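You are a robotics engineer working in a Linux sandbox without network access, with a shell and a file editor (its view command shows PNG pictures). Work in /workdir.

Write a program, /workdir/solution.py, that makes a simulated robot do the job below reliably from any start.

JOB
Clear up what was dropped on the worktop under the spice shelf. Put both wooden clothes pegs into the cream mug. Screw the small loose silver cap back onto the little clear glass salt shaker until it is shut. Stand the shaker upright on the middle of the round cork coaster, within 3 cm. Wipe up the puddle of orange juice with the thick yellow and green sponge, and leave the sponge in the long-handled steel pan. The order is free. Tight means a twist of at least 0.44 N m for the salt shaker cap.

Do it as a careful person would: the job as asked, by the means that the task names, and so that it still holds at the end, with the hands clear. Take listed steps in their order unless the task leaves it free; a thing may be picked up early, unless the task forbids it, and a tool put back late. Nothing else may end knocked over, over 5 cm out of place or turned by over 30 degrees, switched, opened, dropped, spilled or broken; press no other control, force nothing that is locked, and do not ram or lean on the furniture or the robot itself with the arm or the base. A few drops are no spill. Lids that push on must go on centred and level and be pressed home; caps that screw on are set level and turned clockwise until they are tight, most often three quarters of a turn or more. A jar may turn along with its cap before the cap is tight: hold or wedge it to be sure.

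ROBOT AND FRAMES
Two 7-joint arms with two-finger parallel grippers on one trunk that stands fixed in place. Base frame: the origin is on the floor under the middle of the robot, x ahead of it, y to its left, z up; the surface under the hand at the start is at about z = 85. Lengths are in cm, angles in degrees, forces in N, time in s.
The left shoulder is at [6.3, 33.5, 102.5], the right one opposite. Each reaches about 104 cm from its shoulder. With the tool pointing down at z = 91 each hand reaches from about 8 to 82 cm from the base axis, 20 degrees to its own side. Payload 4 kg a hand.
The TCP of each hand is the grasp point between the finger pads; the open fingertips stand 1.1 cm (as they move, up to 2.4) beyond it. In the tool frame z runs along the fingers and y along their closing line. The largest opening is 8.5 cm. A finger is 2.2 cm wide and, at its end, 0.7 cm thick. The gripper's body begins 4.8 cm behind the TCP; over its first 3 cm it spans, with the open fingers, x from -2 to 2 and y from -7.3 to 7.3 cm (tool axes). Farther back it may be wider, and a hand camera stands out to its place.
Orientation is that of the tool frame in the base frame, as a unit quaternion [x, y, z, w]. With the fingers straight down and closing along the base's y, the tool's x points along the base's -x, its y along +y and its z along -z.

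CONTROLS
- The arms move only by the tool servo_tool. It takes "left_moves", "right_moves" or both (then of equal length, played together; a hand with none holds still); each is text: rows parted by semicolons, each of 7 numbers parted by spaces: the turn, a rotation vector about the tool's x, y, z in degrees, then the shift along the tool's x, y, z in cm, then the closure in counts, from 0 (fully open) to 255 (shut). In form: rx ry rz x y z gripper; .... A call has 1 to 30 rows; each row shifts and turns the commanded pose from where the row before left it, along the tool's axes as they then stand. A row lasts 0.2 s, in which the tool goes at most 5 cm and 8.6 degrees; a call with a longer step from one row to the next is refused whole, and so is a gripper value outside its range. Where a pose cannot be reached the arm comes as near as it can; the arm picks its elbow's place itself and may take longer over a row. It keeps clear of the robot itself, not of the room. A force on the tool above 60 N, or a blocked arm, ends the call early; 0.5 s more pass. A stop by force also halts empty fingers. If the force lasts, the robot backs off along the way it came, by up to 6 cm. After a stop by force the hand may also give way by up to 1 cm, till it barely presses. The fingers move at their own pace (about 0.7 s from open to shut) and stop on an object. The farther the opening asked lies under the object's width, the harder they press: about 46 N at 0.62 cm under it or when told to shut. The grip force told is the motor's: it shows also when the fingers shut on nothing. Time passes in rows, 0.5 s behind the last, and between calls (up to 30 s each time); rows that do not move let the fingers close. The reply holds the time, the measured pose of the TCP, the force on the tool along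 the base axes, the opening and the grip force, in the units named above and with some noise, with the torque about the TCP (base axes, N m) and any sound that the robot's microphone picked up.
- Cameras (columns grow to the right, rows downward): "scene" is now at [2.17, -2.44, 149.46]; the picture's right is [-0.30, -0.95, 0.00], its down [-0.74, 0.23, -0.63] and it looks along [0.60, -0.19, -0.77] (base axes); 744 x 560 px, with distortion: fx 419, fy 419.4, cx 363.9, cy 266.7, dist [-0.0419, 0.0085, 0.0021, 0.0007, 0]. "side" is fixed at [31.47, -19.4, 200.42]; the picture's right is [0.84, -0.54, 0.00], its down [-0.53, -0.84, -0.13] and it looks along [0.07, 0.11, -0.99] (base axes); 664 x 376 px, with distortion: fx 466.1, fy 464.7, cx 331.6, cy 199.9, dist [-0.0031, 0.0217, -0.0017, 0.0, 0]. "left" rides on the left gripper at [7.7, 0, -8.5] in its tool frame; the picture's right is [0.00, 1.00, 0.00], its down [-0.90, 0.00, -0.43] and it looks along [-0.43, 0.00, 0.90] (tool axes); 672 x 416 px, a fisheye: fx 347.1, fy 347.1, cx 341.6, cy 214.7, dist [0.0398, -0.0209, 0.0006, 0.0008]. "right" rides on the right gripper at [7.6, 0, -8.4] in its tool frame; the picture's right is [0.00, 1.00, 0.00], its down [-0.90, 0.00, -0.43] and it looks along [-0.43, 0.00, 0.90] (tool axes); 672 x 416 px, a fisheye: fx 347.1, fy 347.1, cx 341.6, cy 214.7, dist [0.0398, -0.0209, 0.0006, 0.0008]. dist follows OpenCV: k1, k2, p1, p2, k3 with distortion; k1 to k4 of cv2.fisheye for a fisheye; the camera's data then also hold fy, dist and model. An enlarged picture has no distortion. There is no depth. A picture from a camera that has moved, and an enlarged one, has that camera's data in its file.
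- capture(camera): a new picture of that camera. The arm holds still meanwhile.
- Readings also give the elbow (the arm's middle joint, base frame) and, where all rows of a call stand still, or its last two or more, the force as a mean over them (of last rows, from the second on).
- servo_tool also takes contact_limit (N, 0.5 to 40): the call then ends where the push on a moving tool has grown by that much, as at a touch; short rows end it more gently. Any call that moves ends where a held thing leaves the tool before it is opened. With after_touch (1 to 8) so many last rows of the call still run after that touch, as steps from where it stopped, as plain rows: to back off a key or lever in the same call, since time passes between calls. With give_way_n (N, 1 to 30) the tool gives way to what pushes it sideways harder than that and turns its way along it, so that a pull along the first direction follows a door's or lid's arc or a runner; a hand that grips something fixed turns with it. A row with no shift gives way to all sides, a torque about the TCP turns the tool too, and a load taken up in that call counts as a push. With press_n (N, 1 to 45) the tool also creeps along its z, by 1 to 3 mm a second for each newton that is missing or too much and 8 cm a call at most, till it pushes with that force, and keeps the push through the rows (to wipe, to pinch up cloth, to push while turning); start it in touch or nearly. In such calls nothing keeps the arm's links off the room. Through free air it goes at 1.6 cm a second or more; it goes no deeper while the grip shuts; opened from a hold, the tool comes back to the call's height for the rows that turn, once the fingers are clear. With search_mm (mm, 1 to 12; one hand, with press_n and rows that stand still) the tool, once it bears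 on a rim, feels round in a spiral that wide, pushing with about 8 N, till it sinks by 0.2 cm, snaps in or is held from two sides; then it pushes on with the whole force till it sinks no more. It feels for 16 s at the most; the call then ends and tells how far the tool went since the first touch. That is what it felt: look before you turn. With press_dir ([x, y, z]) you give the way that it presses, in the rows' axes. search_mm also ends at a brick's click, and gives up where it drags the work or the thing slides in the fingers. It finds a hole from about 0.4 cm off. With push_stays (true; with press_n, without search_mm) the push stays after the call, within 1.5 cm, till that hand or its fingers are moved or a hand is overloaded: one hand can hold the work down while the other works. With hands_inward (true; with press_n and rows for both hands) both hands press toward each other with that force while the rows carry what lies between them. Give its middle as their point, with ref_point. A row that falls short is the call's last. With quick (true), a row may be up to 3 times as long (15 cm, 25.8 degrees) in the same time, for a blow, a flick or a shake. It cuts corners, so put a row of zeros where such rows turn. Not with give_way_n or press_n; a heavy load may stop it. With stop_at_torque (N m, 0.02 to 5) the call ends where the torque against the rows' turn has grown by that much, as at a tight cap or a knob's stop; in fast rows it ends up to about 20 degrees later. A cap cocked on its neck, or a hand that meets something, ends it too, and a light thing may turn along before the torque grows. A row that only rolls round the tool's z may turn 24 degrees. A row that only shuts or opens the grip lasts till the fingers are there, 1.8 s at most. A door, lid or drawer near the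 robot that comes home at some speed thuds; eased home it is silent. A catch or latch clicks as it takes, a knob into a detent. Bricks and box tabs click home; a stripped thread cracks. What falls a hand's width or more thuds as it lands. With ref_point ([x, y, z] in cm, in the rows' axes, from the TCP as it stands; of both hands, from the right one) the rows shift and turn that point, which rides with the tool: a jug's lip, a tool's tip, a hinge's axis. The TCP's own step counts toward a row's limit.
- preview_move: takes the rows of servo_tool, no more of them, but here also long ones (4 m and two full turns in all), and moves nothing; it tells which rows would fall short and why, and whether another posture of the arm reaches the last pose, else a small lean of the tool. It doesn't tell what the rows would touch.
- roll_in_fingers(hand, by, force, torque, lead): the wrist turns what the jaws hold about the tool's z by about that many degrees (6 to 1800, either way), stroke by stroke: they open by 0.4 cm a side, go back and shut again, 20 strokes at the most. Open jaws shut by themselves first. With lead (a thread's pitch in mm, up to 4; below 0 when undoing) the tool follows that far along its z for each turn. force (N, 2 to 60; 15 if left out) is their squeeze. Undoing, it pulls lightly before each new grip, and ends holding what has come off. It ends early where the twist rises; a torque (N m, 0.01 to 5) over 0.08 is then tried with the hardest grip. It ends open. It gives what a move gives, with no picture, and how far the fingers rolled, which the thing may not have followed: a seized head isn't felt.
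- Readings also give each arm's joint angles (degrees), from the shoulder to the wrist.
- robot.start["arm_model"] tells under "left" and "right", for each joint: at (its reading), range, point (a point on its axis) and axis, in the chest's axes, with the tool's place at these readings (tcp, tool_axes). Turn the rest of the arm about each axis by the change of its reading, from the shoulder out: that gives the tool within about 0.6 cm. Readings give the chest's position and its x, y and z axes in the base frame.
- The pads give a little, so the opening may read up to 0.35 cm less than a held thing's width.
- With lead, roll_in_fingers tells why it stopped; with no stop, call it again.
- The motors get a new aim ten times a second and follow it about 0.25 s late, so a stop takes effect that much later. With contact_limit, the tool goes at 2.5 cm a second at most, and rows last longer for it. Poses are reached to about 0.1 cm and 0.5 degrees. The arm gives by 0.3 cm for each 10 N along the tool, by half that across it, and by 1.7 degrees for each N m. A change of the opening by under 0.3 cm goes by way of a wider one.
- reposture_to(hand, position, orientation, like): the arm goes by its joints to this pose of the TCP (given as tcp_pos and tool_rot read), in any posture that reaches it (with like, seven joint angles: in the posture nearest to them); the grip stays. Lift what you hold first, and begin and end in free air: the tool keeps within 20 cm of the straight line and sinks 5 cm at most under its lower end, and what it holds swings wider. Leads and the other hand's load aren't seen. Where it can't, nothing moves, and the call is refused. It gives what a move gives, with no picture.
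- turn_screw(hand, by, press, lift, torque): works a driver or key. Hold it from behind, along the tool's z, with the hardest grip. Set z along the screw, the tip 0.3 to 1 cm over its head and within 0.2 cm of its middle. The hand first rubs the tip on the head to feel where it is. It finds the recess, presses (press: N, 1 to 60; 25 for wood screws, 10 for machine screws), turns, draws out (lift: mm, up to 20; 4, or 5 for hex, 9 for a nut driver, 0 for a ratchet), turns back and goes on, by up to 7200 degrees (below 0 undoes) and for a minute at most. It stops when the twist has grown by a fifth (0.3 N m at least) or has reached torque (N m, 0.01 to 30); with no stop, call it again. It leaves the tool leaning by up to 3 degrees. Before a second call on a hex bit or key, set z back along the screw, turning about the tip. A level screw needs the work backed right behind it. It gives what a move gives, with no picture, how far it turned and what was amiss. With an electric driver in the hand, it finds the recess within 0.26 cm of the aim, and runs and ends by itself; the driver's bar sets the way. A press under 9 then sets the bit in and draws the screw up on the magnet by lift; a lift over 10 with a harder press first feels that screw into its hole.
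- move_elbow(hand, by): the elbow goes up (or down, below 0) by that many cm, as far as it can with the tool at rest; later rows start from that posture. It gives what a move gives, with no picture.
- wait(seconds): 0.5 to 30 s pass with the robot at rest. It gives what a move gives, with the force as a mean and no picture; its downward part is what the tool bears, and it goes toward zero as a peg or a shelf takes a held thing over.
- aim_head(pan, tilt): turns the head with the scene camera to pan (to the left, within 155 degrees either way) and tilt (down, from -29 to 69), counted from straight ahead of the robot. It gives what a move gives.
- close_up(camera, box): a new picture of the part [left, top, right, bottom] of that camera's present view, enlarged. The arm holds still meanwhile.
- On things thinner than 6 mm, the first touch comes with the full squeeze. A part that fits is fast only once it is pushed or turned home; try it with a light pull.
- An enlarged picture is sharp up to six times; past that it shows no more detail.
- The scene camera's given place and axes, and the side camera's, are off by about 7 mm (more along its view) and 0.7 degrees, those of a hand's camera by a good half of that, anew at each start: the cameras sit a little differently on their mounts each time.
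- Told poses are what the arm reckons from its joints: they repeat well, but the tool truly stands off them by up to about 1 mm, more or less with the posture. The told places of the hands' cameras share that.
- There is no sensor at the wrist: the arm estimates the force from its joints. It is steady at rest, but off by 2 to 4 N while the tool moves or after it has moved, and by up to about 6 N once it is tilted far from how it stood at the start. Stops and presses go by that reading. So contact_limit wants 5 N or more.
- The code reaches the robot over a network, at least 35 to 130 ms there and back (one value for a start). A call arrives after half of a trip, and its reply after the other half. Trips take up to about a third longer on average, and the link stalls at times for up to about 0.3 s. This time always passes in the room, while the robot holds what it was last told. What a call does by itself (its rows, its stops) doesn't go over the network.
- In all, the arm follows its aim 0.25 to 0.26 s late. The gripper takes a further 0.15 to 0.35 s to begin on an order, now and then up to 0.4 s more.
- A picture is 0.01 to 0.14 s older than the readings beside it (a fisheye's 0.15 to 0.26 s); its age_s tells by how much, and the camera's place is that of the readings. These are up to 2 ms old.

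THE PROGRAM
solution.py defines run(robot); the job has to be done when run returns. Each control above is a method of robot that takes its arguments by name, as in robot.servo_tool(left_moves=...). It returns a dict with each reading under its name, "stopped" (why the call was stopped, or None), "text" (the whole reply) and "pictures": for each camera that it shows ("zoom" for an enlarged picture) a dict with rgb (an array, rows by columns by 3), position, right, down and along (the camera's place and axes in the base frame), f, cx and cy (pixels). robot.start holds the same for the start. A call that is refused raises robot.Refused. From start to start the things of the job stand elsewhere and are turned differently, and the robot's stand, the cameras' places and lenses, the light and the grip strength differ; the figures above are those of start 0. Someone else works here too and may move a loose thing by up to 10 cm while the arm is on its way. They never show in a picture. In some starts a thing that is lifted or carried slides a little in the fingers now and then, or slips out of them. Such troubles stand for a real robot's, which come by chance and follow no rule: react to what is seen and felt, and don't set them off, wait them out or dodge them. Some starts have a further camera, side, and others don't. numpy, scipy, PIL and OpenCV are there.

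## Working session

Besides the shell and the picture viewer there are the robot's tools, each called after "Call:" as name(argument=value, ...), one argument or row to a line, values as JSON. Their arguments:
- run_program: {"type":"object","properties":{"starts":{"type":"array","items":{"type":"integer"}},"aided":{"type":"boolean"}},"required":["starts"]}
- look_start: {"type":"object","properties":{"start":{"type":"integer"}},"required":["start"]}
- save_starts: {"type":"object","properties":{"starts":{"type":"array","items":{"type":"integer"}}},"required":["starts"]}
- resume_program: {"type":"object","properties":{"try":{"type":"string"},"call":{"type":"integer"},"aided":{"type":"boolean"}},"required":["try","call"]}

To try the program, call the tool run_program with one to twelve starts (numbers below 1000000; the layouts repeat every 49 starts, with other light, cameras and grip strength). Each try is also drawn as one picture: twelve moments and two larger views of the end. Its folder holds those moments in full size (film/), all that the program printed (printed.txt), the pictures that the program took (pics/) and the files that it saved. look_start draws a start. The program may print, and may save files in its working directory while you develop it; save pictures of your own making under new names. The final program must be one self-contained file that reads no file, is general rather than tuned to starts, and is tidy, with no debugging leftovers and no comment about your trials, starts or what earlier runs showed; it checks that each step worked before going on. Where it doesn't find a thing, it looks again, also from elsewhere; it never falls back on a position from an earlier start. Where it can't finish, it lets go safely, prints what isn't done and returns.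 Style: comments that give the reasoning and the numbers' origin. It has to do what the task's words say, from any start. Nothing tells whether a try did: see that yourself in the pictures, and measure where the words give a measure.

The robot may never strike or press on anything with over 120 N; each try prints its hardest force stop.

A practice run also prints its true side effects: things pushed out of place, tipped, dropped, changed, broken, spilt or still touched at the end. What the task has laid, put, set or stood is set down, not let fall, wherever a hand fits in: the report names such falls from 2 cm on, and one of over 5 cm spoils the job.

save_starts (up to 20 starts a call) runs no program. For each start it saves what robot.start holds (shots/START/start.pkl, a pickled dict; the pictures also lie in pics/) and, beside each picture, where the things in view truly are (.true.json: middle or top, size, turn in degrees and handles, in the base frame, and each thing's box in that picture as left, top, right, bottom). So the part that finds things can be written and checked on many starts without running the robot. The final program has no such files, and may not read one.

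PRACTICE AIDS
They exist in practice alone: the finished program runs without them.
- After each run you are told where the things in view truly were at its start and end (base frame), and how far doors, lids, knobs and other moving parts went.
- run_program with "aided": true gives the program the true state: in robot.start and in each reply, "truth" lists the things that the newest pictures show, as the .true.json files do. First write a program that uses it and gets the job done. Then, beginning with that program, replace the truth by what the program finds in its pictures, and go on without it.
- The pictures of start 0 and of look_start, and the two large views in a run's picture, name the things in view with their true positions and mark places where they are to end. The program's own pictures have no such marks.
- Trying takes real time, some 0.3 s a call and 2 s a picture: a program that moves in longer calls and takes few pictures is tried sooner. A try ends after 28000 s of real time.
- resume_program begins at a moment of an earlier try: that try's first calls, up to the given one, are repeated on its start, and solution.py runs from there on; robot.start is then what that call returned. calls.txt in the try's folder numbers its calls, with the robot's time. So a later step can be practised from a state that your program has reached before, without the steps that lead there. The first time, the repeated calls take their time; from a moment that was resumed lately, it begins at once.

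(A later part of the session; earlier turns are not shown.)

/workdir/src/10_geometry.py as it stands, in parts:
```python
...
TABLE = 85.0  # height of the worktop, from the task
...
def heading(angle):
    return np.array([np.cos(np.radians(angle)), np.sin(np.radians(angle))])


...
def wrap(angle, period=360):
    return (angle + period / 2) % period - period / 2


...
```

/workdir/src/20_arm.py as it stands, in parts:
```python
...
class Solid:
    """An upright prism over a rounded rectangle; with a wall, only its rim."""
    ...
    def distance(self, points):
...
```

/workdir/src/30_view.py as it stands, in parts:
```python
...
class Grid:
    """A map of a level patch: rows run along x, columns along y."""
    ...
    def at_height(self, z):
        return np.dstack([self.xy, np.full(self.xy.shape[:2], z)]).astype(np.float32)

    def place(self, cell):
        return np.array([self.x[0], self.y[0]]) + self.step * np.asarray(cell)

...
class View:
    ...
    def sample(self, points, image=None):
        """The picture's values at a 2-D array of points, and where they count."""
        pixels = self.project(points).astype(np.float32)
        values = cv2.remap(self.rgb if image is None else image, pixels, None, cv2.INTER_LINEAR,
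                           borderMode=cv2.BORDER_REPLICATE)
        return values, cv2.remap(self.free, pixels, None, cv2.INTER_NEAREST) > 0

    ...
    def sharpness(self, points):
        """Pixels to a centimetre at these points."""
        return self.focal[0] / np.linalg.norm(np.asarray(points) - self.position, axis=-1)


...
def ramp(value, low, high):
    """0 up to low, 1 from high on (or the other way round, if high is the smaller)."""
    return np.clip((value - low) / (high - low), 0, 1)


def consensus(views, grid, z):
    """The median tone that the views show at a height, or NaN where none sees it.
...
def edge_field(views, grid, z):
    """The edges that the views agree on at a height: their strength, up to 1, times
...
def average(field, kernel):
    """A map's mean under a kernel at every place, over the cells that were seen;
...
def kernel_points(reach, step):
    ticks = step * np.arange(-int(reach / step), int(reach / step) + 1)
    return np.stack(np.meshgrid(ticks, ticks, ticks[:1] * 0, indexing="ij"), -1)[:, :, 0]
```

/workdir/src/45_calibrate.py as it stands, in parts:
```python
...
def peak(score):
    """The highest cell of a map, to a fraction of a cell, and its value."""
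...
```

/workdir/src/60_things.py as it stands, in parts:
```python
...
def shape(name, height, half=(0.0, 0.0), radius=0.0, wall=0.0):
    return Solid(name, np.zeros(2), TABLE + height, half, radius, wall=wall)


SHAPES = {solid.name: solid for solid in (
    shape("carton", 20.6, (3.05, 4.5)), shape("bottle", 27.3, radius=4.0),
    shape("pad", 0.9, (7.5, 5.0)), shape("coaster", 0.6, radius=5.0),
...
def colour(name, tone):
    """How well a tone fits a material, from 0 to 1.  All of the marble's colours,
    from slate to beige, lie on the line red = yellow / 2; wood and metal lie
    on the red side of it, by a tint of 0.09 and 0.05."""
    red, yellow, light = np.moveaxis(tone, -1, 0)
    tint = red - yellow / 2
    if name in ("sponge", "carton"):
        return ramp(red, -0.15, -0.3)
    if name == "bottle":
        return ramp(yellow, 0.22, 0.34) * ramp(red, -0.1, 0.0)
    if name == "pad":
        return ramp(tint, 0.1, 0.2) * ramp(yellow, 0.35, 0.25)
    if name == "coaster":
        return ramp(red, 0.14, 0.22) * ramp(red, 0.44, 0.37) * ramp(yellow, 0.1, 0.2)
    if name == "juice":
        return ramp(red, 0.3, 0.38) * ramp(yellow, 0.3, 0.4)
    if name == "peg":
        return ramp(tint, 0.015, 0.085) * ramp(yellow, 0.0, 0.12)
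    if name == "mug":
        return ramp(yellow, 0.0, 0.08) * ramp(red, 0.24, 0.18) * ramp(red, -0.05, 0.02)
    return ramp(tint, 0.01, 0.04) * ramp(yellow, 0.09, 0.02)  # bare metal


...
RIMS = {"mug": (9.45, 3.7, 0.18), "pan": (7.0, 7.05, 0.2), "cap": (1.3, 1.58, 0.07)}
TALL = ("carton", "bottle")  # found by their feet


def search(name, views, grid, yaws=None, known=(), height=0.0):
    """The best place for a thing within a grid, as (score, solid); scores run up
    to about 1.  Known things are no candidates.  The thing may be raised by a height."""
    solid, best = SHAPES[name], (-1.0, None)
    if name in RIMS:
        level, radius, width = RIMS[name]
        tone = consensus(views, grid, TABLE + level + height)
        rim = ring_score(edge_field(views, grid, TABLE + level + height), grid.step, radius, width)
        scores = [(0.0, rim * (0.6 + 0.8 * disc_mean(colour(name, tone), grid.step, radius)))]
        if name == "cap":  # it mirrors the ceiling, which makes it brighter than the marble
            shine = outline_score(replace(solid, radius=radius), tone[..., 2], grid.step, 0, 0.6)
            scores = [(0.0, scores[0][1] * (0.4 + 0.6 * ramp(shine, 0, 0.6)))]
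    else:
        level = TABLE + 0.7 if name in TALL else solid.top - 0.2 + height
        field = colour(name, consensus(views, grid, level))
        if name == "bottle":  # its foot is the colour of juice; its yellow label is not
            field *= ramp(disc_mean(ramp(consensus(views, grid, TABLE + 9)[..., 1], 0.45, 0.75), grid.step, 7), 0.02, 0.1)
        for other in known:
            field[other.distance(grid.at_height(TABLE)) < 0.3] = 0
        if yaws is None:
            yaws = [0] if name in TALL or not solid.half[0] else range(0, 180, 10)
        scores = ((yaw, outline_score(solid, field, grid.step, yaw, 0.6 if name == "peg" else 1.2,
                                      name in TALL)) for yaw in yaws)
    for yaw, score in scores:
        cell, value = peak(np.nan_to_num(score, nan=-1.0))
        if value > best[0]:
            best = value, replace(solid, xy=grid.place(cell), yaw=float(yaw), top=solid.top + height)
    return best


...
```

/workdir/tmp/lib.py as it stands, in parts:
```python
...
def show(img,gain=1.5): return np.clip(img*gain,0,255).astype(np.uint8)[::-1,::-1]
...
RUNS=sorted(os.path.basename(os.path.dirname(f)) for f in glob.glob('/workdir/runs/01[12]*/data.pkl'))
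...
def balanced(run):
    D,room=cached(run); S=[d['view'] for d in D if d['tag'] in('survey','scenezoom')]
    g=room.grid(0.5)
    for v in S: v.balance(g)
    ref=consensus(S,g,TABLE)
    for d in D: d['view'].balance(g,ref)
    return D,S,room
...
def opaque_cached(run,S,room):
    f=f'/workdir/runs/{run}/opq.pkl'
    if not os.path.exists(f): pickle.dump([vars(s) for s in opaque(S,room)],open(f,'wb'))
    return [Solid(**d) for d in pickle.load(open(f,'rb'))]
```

```bash
cd /workdir && python3 - <<'EOF'
import re
s=open('src/60_things.py').read()
s=s.replace('shape("bottle", 27.3, radius=4.0)','shape("bottle", 27.3, (2.6, 2.6), 1.4)')
s=s.replace('''        return ramp(yellow, 0.22, 0.34) * ramp(red, -0.1, 0.0)
''','''        return ramp(yellow, 0.5, 0.8) * ramp(red, 0.3, 0.22) * ramp(red, -0.1, 0.0)
''')
s=s.replace('''TALL = ("carton", "bottle")  # found by their feet
''','''# Tall things are found by the lower edge of their coloured print, at these heights.
TALL = {"carton": 0.7, "bottle": 6.0}
''')
s=s.replace('''        level = TABLE + 0.7 if name in TALL else solid.top - 0.2 + height
''','''        level = TABLE + TALL[name] if name in TALL else solid.top - 0.2 + height
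''')
s=re.sub(r'        if name == "bottle":  # its foot.*\n.*\n','',s)
open('src/60_things.py','w').write(s)
EOF
rm runs/*/opq.pkl; cd tmp && python3 t10.py | cut -c1-120
```

```text
start0: carton 0.79/0.79 e [-0.4 -0.3] | bottle 0.83/0.84 e [ 0.1 -0.1] | pad 0.80/0.82 e [ 0.1 -0.1] | coaster 0.88/0.8
start20: carton 0.80/0.82 e [-0.5 -0.1] | bottle 0.84/0.84 e [0.1 0.1] | pad 0.79/0.80 e [ 0.1 -0. ] | coaster 0.90/0.90
start9: carton 0.75/0.76 e [-0.4 -0.1] | bottle 0.84/0.84 e [0.1 0.1] | pad 0.82/0.85 e [0.1 0.1] | coaster 0.91/0.92 e 
start10: carton 0.77/0.80 e [-0.4 -0.3] | bottle 0.83/0.84 e [ 0.1 -0.1] | pad 0.81/0.84 e [ 0. -0.] | coaster 0.88/0.89
start12: carton 0.81/0.84 e [-0.4 -0.3] | bottle 0.86/0.86 e [0.1 0. ] | pad 0.79/0.80 e [ 0.1 -0. ] | coaster 0.92/0.94
start16: carton 0.77/0.78 e [-0.5 -0.2] | bottle 0.86/0.87 e [0.1 0. ] | pad 0.82/0.84 e [ 0. -0.] | coaster 0.93/0.94 e
start22: carton 0.83/0.84 e [-0.4 -0.3] | bottle 0.84/0.85 e [0.2 0. ] | pad 0.78/0.80 e [0.1 0. ] | coaster 0.89/0.90 e
start25: carton 0.83/0.84 e [-0.3 -0.4] | bottle 0.86/0.86 e [ 0.3 -0. ] | pad 0.81/0.85 e [ 0.2 -0.1] | coaster 0.90/0.
start26: carton 0.81/0.81 e [-0.4 -0.2] | bottle 0.82/0.83 e [0.1 0. ] | pad 0.82/0.84 e [ 0.1 -0. ] | coaster 0.92/0.93
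start3: carton 0.82/0.83 e [-0.3 -0.2] | bottle 0.84/0.85 e [0.  0.1] | pad 0.81/0.83 e [ 0.1 -0.1] | coaster 0.91/0.93 
start4: carton 0.85/0.86 e [-0.4 -0.2] | bottle 0.83/0.84 e [ 0. -0.] | pad 0.80/0.82 e [ 0.1 -0. ] | coaster 0.90/0.91 
```

```bash
cd /workdir && cat > src/60_things.py <<'EOF'


# ---------------------------------------------------------------------------
# The things and how they are recognised
#
# Sizes and colours were measured in calibrated pictures of the things.
# ---------------------------------------------------------------------------

def shape(name, height, half=(0.0, 0.0), radius=0.0, wall=0.0):
    return Solid(name, np.zeros(2), TABLE + height, half, radius, wall=wall)


# In the order in which they are looked for: the plainest first.
SHAPES = {solid.name: solid for solid in (
    shape("carton", 20.6, (3.05, 4.5)), shape("bottle", 27.3, (2.6, 2.6), 1.4),
    shape("pad", 0.9, (7.5, 5.0)), shape("coaster", 0.6, radius=5.0),
    shape("sponge", 3.2, (4.1, 2.6), 0.4), shape("mug", 9.5, radius=3.95, wall=0.45),
    shape("pan", 7.2, radius=7.3, wall=0.7), shape("cap", 1.3, radius=1.8),
    shape("peg", 1.0, (3.6, 0.68)), shape("shaker", 7.8, radius=2.1))}
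# Rims: (height over the worktop, radius, width) of the band of edges they show.
RIMS = {"mug": (9.45, 3.7, 0.18), "pan": (7.0, 7.05, 0.2), "cap": (1.3, 1.58, 0.07)}
# Tall things are found by the lower edge of their coloured print, at these heights.
TALL = {"carton": 0.7, "bottle": 6.0}
# Handles: (distance from the axis, height) of two points on their top, and half their width.
HANDLES = {"mug": ((4.7, 7.6), (6.4, 7.4), 0.55), "pan": ((12.0, 8.1), (20.5, 9.3), 1.1)}


def kind_of(name):
    return name.split()[0]


def with_handle(solid):
    """The solids that make up a thing; a handle points along the thing's yaw."""
    if solid.name not in HANDLES:
        return [solid]
    inner, outer, radius, top = (4.7, 7.0, 0.8, 8.4) if solid.name == "mug" else (8.0, 20.5, 1.4, 9.9)
    return [solid, Solid("handle", solid.xy + heading(solid.yaw) * (inner + outer) / 2, TABLE + top,
                         ((outer - inner) / 2, 0), radius, solid.yaw)]


def colour(kind, tone):
    """How well a tone fits a material, from 0 to 1.  All of the marble's colours,
    from slate to beige, lie on the line red = yellow / 2; wood and metal lie
    on the red side of it, by a tint of 0.09 and 0.05."""
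    red, yellow, light = np.moveaxis(tone, -1, 0)
    tint = red - yellow / 2
    if kind in ("sponge", "carton"):
        return ramp(red, -0.15, -0.3)
    if kind == "bottle":
        return ramp(yellow, 0.5, 0.8) * ramp(red, 0.3, 0.22) * ramp(red, -0.1, 0.0)
    if kind == "pad":
        return ramp(tint, 0.1, 0.2) * ramp(yellow, 0.35, 0.25)
    if kind == "coaster":
        return ramp(red, 0.14, 0.22) * ramp(red, 0.44, 0.37) * ramp(yellow, 0.1, 0.2)
    if kind == "juice":
        return ramp(red, 0.3, 0.38) * ramp(yellow, 0.3, 0.4)
    if kind == "peg":
        return ramp(tint, 0.015, 0.085) * ramp(yellow, 0.0, 0.12)
    if kind == "mug":
        return ramp(yellow, 0.0, 0.08) * ramp(red, 0.24, 0.18) * ramp(red, -0.05, 0.02)
    if kind == "mug handle":
        return ramp(light, 0.0, 1.2) * ramp(tint, -0.06, -0.02)
    if kind == "pan handle":
        return ramp(light, -0.1, -0.4) * ramp(tint, 0.02, 0.06)
    return ramp(tint, 0.01, 0.04) * ramp(yellow, 0.09, 0.02)  # bare metal


def outline_score(solid, field, step, yaw, band, from_front=False):
    """How much more of a colour lies within a solid's outline than in a band round
    it.  A tall thing hides what is behind it, so only the band in front counts."""
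    points = kernel_points(np.hypot(*solid.half) + solid.radius + band + step, step)
    outside = replace(solid, yaw=yaw, wall=0.0, bottom=-99.0).distance(points)
    inside = ramp(outside, step / 2, -step / 2)
    around = (1 - inside) * ramp(outside, band + step / 2, band - step / 2)
    if from_front:
        inside, around = inside * (points[..., 0] < -1), around * (points[..., 0] < -1)
    return average(field, inside) - average(field, around)


def ring_score(edges, step, radius, width):
    """How well the edges run along a circle: about 0.7 for a true rim."""
    points = kernel_points(radius + 2 * width + step, step)
    angle = np.arctan2(points[..., 1], points[..., 0])
    ring = np.exp(-0.5 * ((np.linalg.norm(points, axis=-1) - radius) / max(width, step / 2)) ** 2)
    return 2 / np.pi * (average(edges[..., 0], ring * np.cos(2 * angle))
                        + average(edges[..., 1], ring * np.sin(2 * angle)))


def disc_mean(field, step, radius):
    return average(field, np.linalg.norm(kernel_points(radius + step, step), axis=-1) <= radius)


def search(name, views, grid, known=(), yaws=None, allowed=True, height=0.0):
    """The best place for a thing among the allowed cells of a grid, as (score, solid).
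    Scores run up to about 1, and are -1 where nothing is seen.  Known things are
    no candidates.  The thing may be raised by a height."""
    kind = kind_of(name)
    solid, best = replace(SHAPES[kind], name=name), (-1.0, None)
    taken = np.zeros(grid.xy.shape[:2], bool)
    for other in known:
        taken |= replace(other, wall=0.0).distance(grid.at_height(TABLE)) < 0.3
    if kind in RIMS:
        level, radius, width = RIMS[kind]
        tone = consensus(views, grid, TABLE + level + height)
        score = ring_score(edge_field(views, grid, TABLE + level + height), grid.step, radius, width)
        score *= 0.6 + 0.8 * disc_mean(colour(kind, tone), grid.step, radius)
        if kind == "cap":  # it mirrors the ceiling, which makes it brighter than the marble
            score *= 0.4 + 0.6 * ramp(outline_score(replace(solid, radius=radius), tone[..., 2], grid.step, 0, 0.6), 0, 0.6)
        scores = [(0.0, score * ~taken)]
    else:
        field = colour(kind, consensus(views, grid, TABLE + TALL[kind] if kind in TALL else solid.top - 0.2 + height))
        field[taken] = 0
        if kind in TALL or not solid.half[0]:
            yaws = [0]
        scores = ((yaw, outline_score(solid, field, grid.step, yaw, 0.6 if kind == "peg" else 1.2, kind in TALL))
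                  for yaw in (range(0, 180, 10) if yaws is None else yaws))
    for yaw, score in scores:
        cell, value = peak(np.where(allowed & np.isfinite(score), score, -1.0))
        if value > best[0]:
            best = value, replace(solid, xy=grid.place(cell), yaw=float(yaw), top=solid.top + height)
    return best


def search_near(solid, views, reach, known=(), height=0.0):
    """Searches within a reach of where a thing is taken to be: finely and at about
    the same yaw if the reach is short, else coarsely first."""
    size, fine = np.hypot(*solid.half) + solid.radius, reach < 2
    grid = Grid.around(solid.xy, size + reach + 1.3, (0.06 if size < 4 else 0.1) if fine else 0.15)
    allowed = np.linalg.norm(grid.xy - solid.xy, axis=-1) <= reach
    score, found = search(solid.name, views, grid, known, solid.yaw + np.arange(-12, 13, 2) if fine else None, allowed, height)
    if found and not fine:
        return search_near(found, views, 0.8, known, height)
    return score, found


def handle_bearing(solid, views):
    """(score, bearing) of the strip that stands out most in the handle's colour."""
    near, far, half = HANDLES[solid.name]
    angles, (reach, height) = np.arange(0, 360, 3), np.linspace(near, far, 8).T
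    across = half * np.array([-2.4, -1.7, -0.5, 0, 0.5, 1.7, 2.4])
    points = np.empty((len(angles), len(across), len(reach), 3))
    points[..., :2] = solid.xy + (heading(angles).T[:, None, None] * reach[:, None]
                                  + heading(angles + 90).T[:, None, None] * across[:, None, None])
    points[..., 2] = TABLE + height
    votes = []
    for view in views:
        tone, seen = view.sample(points.reshape(len(angles), -1, 3), view.tone)
        strips = np.where(seen, colour(solid.name + " handle", tone), np.nan).reshape(points.shape[:3]).mean(2)
        votes.append(strips[:, 2:5].mean(1) - np.maximum(strips[:, :2].mean(1), strips[:, 5:].mean(1)))
    score = np.nansum(votes, 0) / np.maximum(np.isfinite(votes).sum(0), 1)
    return score.max(), float(angles[np.argmax(score)])


def in_sight(view, solid, others):
    """The share of a thing's outline that neither the robot nor other things hide."""
    ring = heading(np.arange(0, 360, 30)).T
    outline = (ring * solid.radius + np.clip(2 * ring, -1, 1) * solid.half) @ [heading(solid.yaw), heading(solid.yaw + 90)]
    level = TABLE + TALL[solid.name] if solid.name in TALL else solid.top
    points = np.c_[solid.xy + outline, np.full(len(ring), level)]
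    seen = view.sample(points[None])[1][0]
    sight = view.position - points
    rays = points + np.arange(0.5, 40, 1.0)[:, None, None] * sight / np.linalg.norm(sight, axis=1, keepdims=True)
    for other in others:
        seen &= (replace(other, wall=0.0).distance(rays) > 0).all(0)
    return seen.mean()
EOF
cat >> tmp/lib.py <<'EOF'
def opaque(S,room,pegs=True):
    g=room.grid(0.2); found=[]
    for n in('carton','bottle','pad','coaster','sponge','mug','pan','cap')+(('peg 1','peg 2') if pegs else ()):
        kn=[replace(f,half=(f.half[0]+10,f.half[1]+1),xy=f.xy+[10,0],wall=0) if f.name in('carton','bottle') else replace(f,wall=0) for f in found]
        if 'peg' in n: kn.append(Solid('j',np.array([room.back-22.3,room.side+54]),86,radius=4))
        sc,s=search(n,S,g,kn); sc2,s=search_near(s,S,0.8,kn)
        if n in HANDLES: s.yaw=handle_bearing(s,S)[1]
        found.append(s)
    return found
EOF
cat > tmp/t18.py <<'EOF'
from lib import *
import collections
R=collections.defaultdict(list); rng=np.random.default_rng(0)
for run in RUNS:
    D,S,room=balanced(run); F=opaque_cached(run,S,room)
    juice=Solid('j',np.array([room.back-22.3,room.side+54]),85.1,radius=4)
    for d in D:
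        if not(d['tag'].startswith('hover ') or d['tag'] in('park',)): continue
        if run.endswith('22') and d['cam']=='left': continue
        v=d['view']
        for s in F:
            others=[o for o in F if o is not s]; vis=in_sight(v,s,others); sh=v.sharpness(np.r_[s.xy,s.top])
            if vis<0.6: continue
            sc,f=search_near(s,[v],1.0,others+[juice])
            # elsewhere: what would a wide search give with the thing gone
            sc2,f2=search_near(s,[v],11,others+[juice,replace(s,radius=s.radius+1.5)])
            R[kind_of(s.name)].append((sh,vis,sc,np.linalg.norm(f.xy-s.xy) if f else 9,sc2,abs(wrap(f.yaw-s.yaw,180)) if f and s.name not in HANDLES else 0,d['cam']=='scene'))
pickle.dump(dict(R),open('R.pkl','wb'))
for k,r in R.items():
    r=np.array(r)
    for lab,m in(('scene',r[:,6]>0),('far',(r[:,6]==0)&(r[:,0]<9)),('mid',(r[:,6]==0)&(r[:,0]>=9)&(r[:,0]<14)),('near',(r[:,6]==0)&(r[:,0]>=14))):
        q=r[m]
        if len(q): print(k,lab,len(q),'score',np.percentile(q[:,2],[0,10,50]),'err',np.percentile(q[:,3],[50,90,100]),'false',np.percentile(q[:,4],[50,90,100]),'yaw',q[:,5].max())
EOF
rm -f runs/*/opq.pkl; cd tmp && time python3 t18.py
```

```text
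carton scene 11 score [0.59 0.74 0.77] err [0.34 0.45 0.46] false [0.32 0.33 0.33] yaw 0.0
carton mid 3 score [0.21 0.24 0.37] err [0.25 0.34 0.37] false [0.3  0.36 0.38] yaw 0.0
carton near 8 score [0.1  0.13 0.26] err [0.47 0.79 0.89] false [0.13 0.26 0.26] yaw 0.0
bottle scene 11 score [0.69 0.7  0.72] err [0.18 0.23 0.28] false [0.34 0.48 0.63] yaw 0.0
bottle near 4 score [0.65 0.65 0.68] err [0.27 0.34 0.36] false [0.05 0.11 0.11] yaw 0.0
pad scene 11 score [0.78 0.78 0.8 ] err [0.06 0.1  0.11] false [0.   0.01 0.01] yaw 0.0
pad mid 12 score [0.64 0.67 0.75] err [0.18 0.67 0.96] false [0.   0.01 0.01] yaw 8.0
pad near 5 score [0.75 0.75 0.77] err [0.12 0.16 0.18] false [0.   0.   0.01] yaw 2.0
coaster scene 11 score [0.83 0.83 0.87] err [0.15 0.22 0.27] false [0. 0. 0.] yaw 0.0
coaster mid 9 score [0.83 0.86 0.91] err [0.16 0.19 0.2 ] false [0. 0. 0.] yaw 0.0
coaster near 14 score [0.9  0.91 0.94] err [0.1  0.12 0.33] false [0.   0.   0.01] yaw 0.0
sponge scene 11 score [0.75 0.76 0.79] err [0.08 0.11 0.14] false [0. 0. 0.] yaw 4.0
sponge mid 5 score [0.72 0.74 0.79] err [0.4  0.47 0.51] false [0. 0. 0.] yaw 4.0
sponge near 17 score [0.71 0.78 0.81] err [0.12 0.31 0.41] false [0.   0.01 0.01] yaw 2.0
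mug scene 11 score [0.69 0.89 0.94] err [0.16 0.26 0.27] false [0.5  0.55 0.6 ] yaw 0.0
mug near 11 score [0.88 0.92 0.99] err [0.1  0.18 0.19] false [0.23 0.27 0.34] yaw 0.0
pan scene 10 score [0.38 0.47 0.56] err [0.1  0.13 0.15] false [0.11 0.14 0.21] yaw 0.0
pan mid 1 score [0.58 0.58 0.58] err [0.17 0.17 0.17] false [0.08 0.08 0.08] yaw 0.0
pan near 10 score [0.33 0.33 0.41] err [0.15 0.24 0.28] false [0.13 0.16 0.2 ] yaw 0.0
cap scene 11 score [0.31 0.5  0.64] err [0.1  0.19 0.2 ] false [0.16 0.19 0.19] yaw 0.0
cap far 2 score [0.51 0.54 0.64] err [0.11 0.18 0.19] false [0.15 0.17 0.18] yaw 0.0
cap mid 19 score [0.63 0.78 1.  ] err [0.07 0.16 0.22] false [0.16 0.22 0.29] yaw 0.0
cap near 18 score [0.72 0.84 1.07] err [0.08 0.12 0.14] false [0.23 0.35 0.47] yaw 0.0
peg scene 21 score [0.32 0.36 0.39] err [0.22 0.61 0.77] false [0.11 0.17 0.32] yaw 10.0
peg far 6 score [0.26 0.29 0.38] err [0.46 0.63 0.63] false [0.06 0.17 0.18] yaw 6.0
peg mid 19 score [0.36 0.38 0.47] err [0.22 0.49 0.62] false [0.1  0.28 0.37] yaw 6.0
peg near 36 score [0.39 0.44 0.52] err [0.12 0.27 0.64] false [0.08 0.13 0.19] yaw 6.0
real	3m21.155s
user	3m19.826s
sys	0m2.832s
```

```bash
cd /workdir && for r in 007 008; do echo == $r; sed -n '/^def run/,$p' runs/${r}_start0/solution.py | cut -c1-220; cut -c1-250 runs/${r}_start0/printed.txt | tail -32; done
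```

```text
== 007
def run(robot):
    b=B(robot)
    S=np.array([32.4,-10.4]); C=np.array([39,6.3])
    b.go('left',orient(90),[36,28,110],turn=8)
    b.go('right',orient(0),[*C,98],g=90)
    b.go('right',orient(0),[*C,87.6],step=1.5)
    b.grip('right',255)
    b.go('right',None,[*C,100])
    b.go('right',orient(90),[34,-22,106],turn=8)
    R=orient(90,-75); z=R[:,2]; P=np.r_[S,88.3]
    b.go('left',R,P-z*8+[0,0,6],g=40)
    b.go('left',R,P-z*8)
    b.zoom('left',[*S,89],8)
    b.go('left',R,P-z*1.0,step=1.5)
    b.grip('left',255)
    b.zoom('left',[*S,91],5)
    b.go('right',orient(90),[*S,100])
    b.go('right',orient(90),[S[0]+.2,S[1]+.15,96])
    b.zoom('left',[*S,93],5)
    b.go('right',orient(90),[S[0]+.2,S[1]+.15,93],step=0.2,contact_limit=6)
    b.zoom('scene',[*S,94],12)
    still(b,'right',3,press_n=10,search_mm=5)
    b.zoom('left',[*S,93],5)
    b.roll('right',-45,step=10,press_n=6)
    b.zoom('left',[*S,93],5)
    for k in range(3):
        b.roll('right',30,step=10,press_n=6,stop_at_torque=0.5)
    b.zoom('left',[*S,93],5)
    b.zoom('scene',[*S,94],12)
go right 7 t 8.6 real 1.8 at [39.07  6.31 87.57] err [ 0.07  0.01 -0.03] [0. 0. 0.] q [20.8, 49.1, -54.3, 85.7, 41.8, 67.0, 97.6] F [-0.6, -3.3, -0.3] T [0.44, -0.29, 0.12] o 5.52 0.1  
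grip right 255 t 10.5 o 3.64 45.8 F [0.4, -3.5, -0.4] [39.08, 6.29, 87.67] 
go right 5 t 12.0 real 1.8 at [38.99  6.28 99.99] err [-0.01 -0.02 -0.01] [ 0.1 -0.1  0. ] q [20.4, 41.3, -58.6, 73.9, 34.7, 82.8, 103.9] F [-0.7, -4.1, -2.4] T [0.38, -0.18, -0.17] o 3.64 45.6  
go right 12 t 15.8 real 5.4 at [ 34.52 -17.37 105.32] err [ 0.52  4.63 -0.68] [  0.2  -0.6 -10.4] q [-27.4, 48.1, -112.7, 101.2, 44.5, 98.5, 173.3] F [-0.2, -1.0, -0.6] T [0.09, -0.12, 0.01] o 3.64 45.8 stopped in row 12 (right hand): the arm was blo
go left 12 t 19.4 real 4.1 at [32.47 -2.62 96.37] err [ 0.07  0.05 -0.  ] [ 0.2  0.1 -0.3] q [27.0, 38.5, 20.2, 140.2, -100.1, 86.4, 174.6] F [1.2, -3.0, 1.7] T [0.21, -0.14, -0.22] o 7.24 0.1  
go left 3 t 20.9 real 2.2 at [32.51 -2.85 92.45] err [ 0.11 -0.18  2.08] [0.2 0.2 0.1] q [49.0, 58.4, 52.2, 141.1, -103.2, 117.2, 175.1] F [1.0, -2.1, 0.2] T [0.17, -0.13, -0.36] o 7.24 0.0  
     {'name': 'salt shaker', 'centre': [32.4, -10.4, 88.9], 'yaw': 42.0, 'tilt': 0, 'foot_top_z': [85.0, 92.8]}
     {'name': 'salt shaker cap', 'centre': [34.5, -17.5, 103.4], 'yaw': -10.0, 'tilt': 0, 'foot_top_z': [102.7, 104.1]}
go left 6 t 22.8 real 2.2 at [32.34 -9.45 88.56] err [-0.06 -0.02  0.  ] [-0.2 -0.2 -0.1] q [51.4, 59.3, 35.4, 135.9, -118.8, 105.8, 173.6] F [2.1, -2.9, 1.2] T [0.29, -0.07, -0.45] o 7.24 0.1  
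grip left 255 t 24.2 o 3.88 45.9 F [2.1, -2.9, 1.2] [32.33, -9.44, 88.59] 
     {'name': 'salt shaker', 'centre': [32.3, -10.4, 88.9], 'yaw': 41.0, 'tilt': 0, 'foot_top_z': [85.0, 92.8]}
     {'name': 'salt shaker cap', 'centre': [34.5, -17.4, 103.4], 'yaw': -10.0, 'tilt': 0, 'foot_top_z': [102.7, 104.1]}
go right 4 t 25.6 real 1.8 at [ 32.43 -10.42 100.04] err [ 0.03 -0.02  0.04] [-0.  -0.3  0.2] q [-11.8, 53.2, -107.1, 104.9, 50.4, 94.3, 169.7] F [0.1, -1.5, 1.6] T [0.06, -0.04, -0.13] o 3.64 45.6  
go right 2 t 26.6 real 1.7 at [ 32.56 -10.24  95.9 ] err [-0.04  0.01 -0.1 ] [0.2 0.2 0.2] q [-11.1, 56.4, -103.6, 109.3, 53.9, 89.8, 167.7] F [0.6, -1.9, 1.8] T [0.27, -0.16, 0.17] o 3.64 45.8  
     {'name': 'salt shaker', 'centre': [32.3, -10.4, 88.9], 'yaw': 41.0, 'tilt': 0, 'foot_top_z': [85.0, 92.8]}
     {'name': 'salt shaker cap', 'centre': [32.6, -10.3, 94.0], 'yaw': 0.0, 'tilt': 0, 'foot_top_z': [93.3, 94.7]}
go right 15 t 28.5 real 2.1 at [ 32.61 -10.24  95.38] err [0.01 0.01 2.38] [0.2 0.2 0. ] q [-11.0, 56.7, -103.0, 109.8, 54.4, 89.3, 167.4] F [-0.9, -0.4, 2.7] T [0.05, -0.39, 0.11] o 3.64 46.0 stopped in row 6 (right hand): the force on the tool chan
     {'name': 'salt shaker', 'centre': [32.3, -10.4, 88.9], 'yaw': 41.0, 'tilt': 0, 'foot_top_z': [85.0, 92.8]}
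     {'name': 'salt shaker cap', 'centre': [32.6, -10.3, 93.5], 'yaw': 0.0, 'tilt': 0, 'foot_top_z': [92.8, 94.1]}
t: 43.6 | left_tcp_pos: [32.06, -9.6, 88.62] | left_tool_rot: [-0.556, 0.562, -0.432, -0.434] | left_contact_force: [0.7, -3.9, 1.0] | left_mean force: [1.09, -2.78, 1.58] | left_wrist_torque: [0.14, -0.14, -0.23] | left_opening: 3.88 | left_gripper_
     {'name': 'salt shaker', 'centre': [32.0, -10.6, 88.9], 'yaw': 41.0, 'tilt': 1, 'foot_top_z': [85.0, 92.8]}
     {'name': 'salt shaker cap', 'centre': [32.0, -10.6, 92.8], 'yaw': -3.0, 'tilt': 1, 'foot_top_z': [92.1, 93.5]}
roll right -45 [0.4, 78.2, -123.9, 112.0, 64.4, 115.4, 175.6] [32.02, -10.45, 94.68] F [1.0, -0.9, 4.7] T [0.4, -0.18, -0.52] 
     {'name': 'salt shaker', 'centre': [32.0, -10.4, 88.9], 'yaw': 56.0, 'tilt': 1, 'foot_top_z': [85.0, 92.9]}
     {'name': 'salt shaker cap', 'centre': [32.0, -10.4, 92.8], 'yaw': 15.0, 'tilt': 1, 'foot_top_z': [92.1, 93.5]}
roll right 30 [-2.0, 74.6, -119.7, 111.8, 63.2, 110.4, 150.3] [32.01, -10.41, 94.64] F [-0.5, -0.6, 5.5] T [0.3, -0.01, 0.01] 
roll right 30 [-5.5, 69.2, -114.1, 111.7, 61.0, 102.8, 124.8] [32.01, -10.43, 94.6] F [0.0, -1.4, 6.0] T [0.36, -0.22, -0.08] 
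roll right 30 [-8.5, 63.3, -108.5, 111.8, 58.4, 95.2, 99.6] [31.99, -10.41, 94.56] F [0.8, 1.5, 2.0] T [0.15, 0.01, 0.02] 
     {'name': 'salt shaker', 'centre': [32.0, -10.3, 88.9], 'yaw': 55.0, 'tilt': 1, 'foot_top_z': [85.0, 92.8]}
     {'name': 'salt shaker cap', 'centre': [32.0, -10.4, 92.7], 'yaw': -74.0, 'tilt': 1, 'foot_top_z': [92.0, 93.4]}
     {'name': 'salt shaker', 'centre': [32.0, -10.3, 88.9], 'yaw': 55.0, 'tilt': 1, 'foot_top_z': [85.0, 92.8]}
     {'name': 'salt shaker cap', 'centre': [32.0, -10.4, 92.7], 'yaw': -74.0, 'tilt': 1, 'foot_top_z': [92.0, 93.4]}
== 008
def run(robot):
    b=B(robot); b.g={'left':255,'right':255}
    b.r=robot.wait(seconds=0.5); tr(b)
    for s in range(4):
        b.grip('right',110); b.roll('right',-60,step=20); tr(b); b.grip('right',255); tr(b)
        for k in range(4):
            b.roll('right',15,step=5,press_n=5,stop_at_torque=1.0); tr(b)
    b.zoom('left',[32,-10.4,93],5)
roll right 15 [-7.3, 65.6, -109.9, 112.2, 59.6, 97.6, 112.8] [31.88, -10.47, 94.12] F [-3.2, -2.1, 4.0] T [0.25, -0.28, 0.03] 
       [('ker', [32.1, -10.3, 88.9], 55.0, 0), ('cap', [32.1, -10.3, 92.6], -179.0, 0)] LT [-0.04, -0.27, -0.32] [-0.555, 0.563, -0.432, -0.434] [-0.375, 0.927, -0.001, -0.001]
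roll right 15 [-8.7, 62.4, -107.1, 112.5, 58.2, 93.6, 99.9] [31.84, -10.41, 94.09] F [-3.4, 0.2, 8.1] T [0.14, -0.14, -0.03] 
       [('ker', [32.1, -10.3, 88.9], 55.0, 0), ('cap', [32.1, -10.3, 92.5], 166.0, 0)] LT [0.02, -0.19, -0.44] [-0.555, 0.562, -0.433, -0.434] [-0.25, 0.968, 0.0, 0.001]
grip right 110 t 71.6 o 4.91 0.1 F [-1.5, -1.8, 1.1] [31.83, -10.41, 94.1] 
roll right -60 [-2.9, 74.3, -118.0, 112.6, 63.3, 108.3, 151.0] [31.93, -10.56, 93.85] F [-0.7, -2.3, -2.3] T [0.38, -0.07, -0.07] 
       [('ker', [32.1, -10.3, 88.9], 55.0, 0), ('cap', [32.1, -10.3, 92.6], 166.0, 0)] LT [0.13, -0.16, -0.34] [-0.556, 0.561, -0.433, -0.434] [-0.702, 0.713, -0.001, -0.002]
grip right 255 t 74.5 o 3.6 45.7 F [-0.8, -2.3, -2.1] [32.01, -10.56, 93.86] 
       [('ker', [32.0, -10.3, 88.9], 55.0, 0), ('cap', [32.0, -10.3, 92.6], 166.0, 0)] LT [0.05, -0.14, -0.32] [-0.555, 0.562, -0.432, -0.435] [-0.701, 0.713, -0.002, -0.002]
roll right 15 [-4.4, 71.4, -115.0, 112.5, 62.3, 104.6, 138.0] [31.94, -10.55, 93.84] F [-1.3, -3.2, 6.4] T [0.34, 0.01, -0.01] 
       [('ker', [32.0, -10.3, 88.9], 55.0, 0), ('cap', [32.0, -10.3, 92.5], 151.0, 0)] LT [0.11, -0.12, -0.41] [-0.555, 0.562, -0.432, -0.435] [-0.601, 0.799, -0.002, -0.002]
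roll right 15 [-6.0, 68.6, -112.2, 112.4, 61.0, 100.9, 125.3] [31.93, -10.51, 93.83] F [-1.3, -2.1, 5.3] T [0.19, -0.12, -0.05] 
       [('ker', [32.1, -10.3, 88.9], 55.0, 0), ('cap', [32.1, -10.3, 92.5], 136.0, 0)] LT [0.12, 0.02, -0.53] [-0.555, 0.562, -0.432, -0.435] [-0.49, 0.872, -0.001, -0.003]
roll right 15 [-7.3, 65.7, -109.5, 112.6, 59.8, 97.2, 112.9] [31.87, -10.45, 93.82] F [-2.6, 0.3, 3.3] T [0.07, 0.02, 0.24] 
       [('ker', [32.1, -10.2, 88.9], 55.0, 0), ('cap', [32.1, -10.3, 92.5], 122.0, 0)] LT [0.21, -0.1, -0.61] [-0.553, 0.565, -0.431, -0.435] [-0.377, 0.926, -0.001, -0.001]
roll right 15 [-8.4, 62.8, -106.7, 112.6, 58.5, 93.7, 100.9] [31.84, -10.4, 93.78] F [-4.3, -0.3, 5.3] T [0.02, -0.36, 0.78] 
       [('ker', [32.1, -10.3, 88.9], 54.0, 0), ('cap', [32.1, -10.3, 92.5], 111.0, 0)] LT [0.23, -0.04, -0.92] [-0.552, 0.567, -0.428, -0.437] [-0.26, 0.966, -0.001, -0.001]
grip right 110 t 80.6 o 4.89 0.1 F [-1.2, -1.6, 0.7] [31.83, -10.41, 93.78] 
roll right -60 [-3.0, 74.2, -117.4, 112.9, 63.5, 107.7, 150.9] [31.95, -10.53, 93.56] F [-1.4, -1.1, -0.2] T [0.06, -0.29, 0.13] 
       [('ker', [32.1, -10.3, 88.9], 55.0, 0), ('cap', [32.1, -10.3, 92.5], 113.0, 0)] LT [-0.12, -0.06, -0.44] [-0.556, 0.562, -0.432, -0.435] [-0.7, 0.714, -0.001, -0.001]
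grip right 255 t 84.0 o 3.6 45.5 F [-1.9, -1.3, -0.3] [32.0, -10.51, 93.59] 
       [('ker', [32.0, -10.3, 88.9], 55.0, 0), ('cap', [32.0, -10.3, 92.5], 113.0, 0)] LT [0.05, 0.0, -0.48] [-0.556, 0.562, -0.432, -0.435] [-0.7, 0.714, -0.002, -0.001]
roll right 15 [-4.5, 71.6, -114.8, 113.1, 62.7, 104.2, 138.7] [31.93, -10.47, 93.52] F [-0.5, -0.9, 4.5] T [-0.1, -0.18, 0.62] 
       [('ker', [32.0, -10.3, 88.9], 54.0, 0), ('cap', [32.0, -10.3, 92.5], 111.0, 0)] LT [-0.06, 0.04, -1.12] [-0.55, 0.567, -0.428, -0.439] [-0.607, 0.794, -0.002, 0.0]
roll right 15 [-6.1, 68.9, -112.0, 113.0, 61.4, 100.4, 126.0] [31.9, -10.51, 93.47] F [-2.9, -0.8, 2.3] T [0.2, -0.16, 0.2] 
       [('ker', [32.0, -10.3, 88.9], 54.0, 0), ('cap', [32.0, -10.3, 92.5], 109.0, 0)] LT [0.17, 0.12, -0.88] [-0.552, 0.566, -0.428, -0.438] [-0.498, 0.867, 0.0, -0.001]
roll right 15 [-7.4, 66.1, -109.3, 113.2, 60.4, 96.7, 113.3] [31.87, -10.46, 93.38] F [-3.8, 0.5, 5.1] T [0.14, -0.09, 0.67] 
       [('ker', [32.0, -10.3, 88.9], 53.0, 0), ('cap', [32.0, -10.3, 92.5], 109.0, 0)] LT [0.16, 0.11, -1.14] [-0.551, 0.567, -0.427, -0.439] [-0.383, 0.924, 0.0, 0.0]
roll right 15 [-8.6, 63.1, -106.3, 113.1, 58.9, 93.0, 100.6] [31.86, -10.42, 93.33] F [-5.6, -0.4, 5.0] T [0.18, -0.44, 0.52] 
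       [('ker', [32.1, -10.3, 88.9], 54.0, 0), ('cap', [32.1, -10.3, 92.5], 109.0, 0)] LT [0.25, 0.16, -0.95] [-0.553, 0.565, -0.428, -0.438] [-0.257, 0.966, 0.0, -0.001]
     {'name': 'salt shaker', 'centre': [32.1, -10.3, 88.9], 'yaw': 54.0, 'tilt': 0, 'foot_top_z': [85.0, 92.8]}
     {'name': 'salt shaker cap', 'centre': [32.1, -10.3, 92.5], 'yaw': 109.0, 'tilt': 0, 'foot_top_z': [91.8, 93.2]}
```

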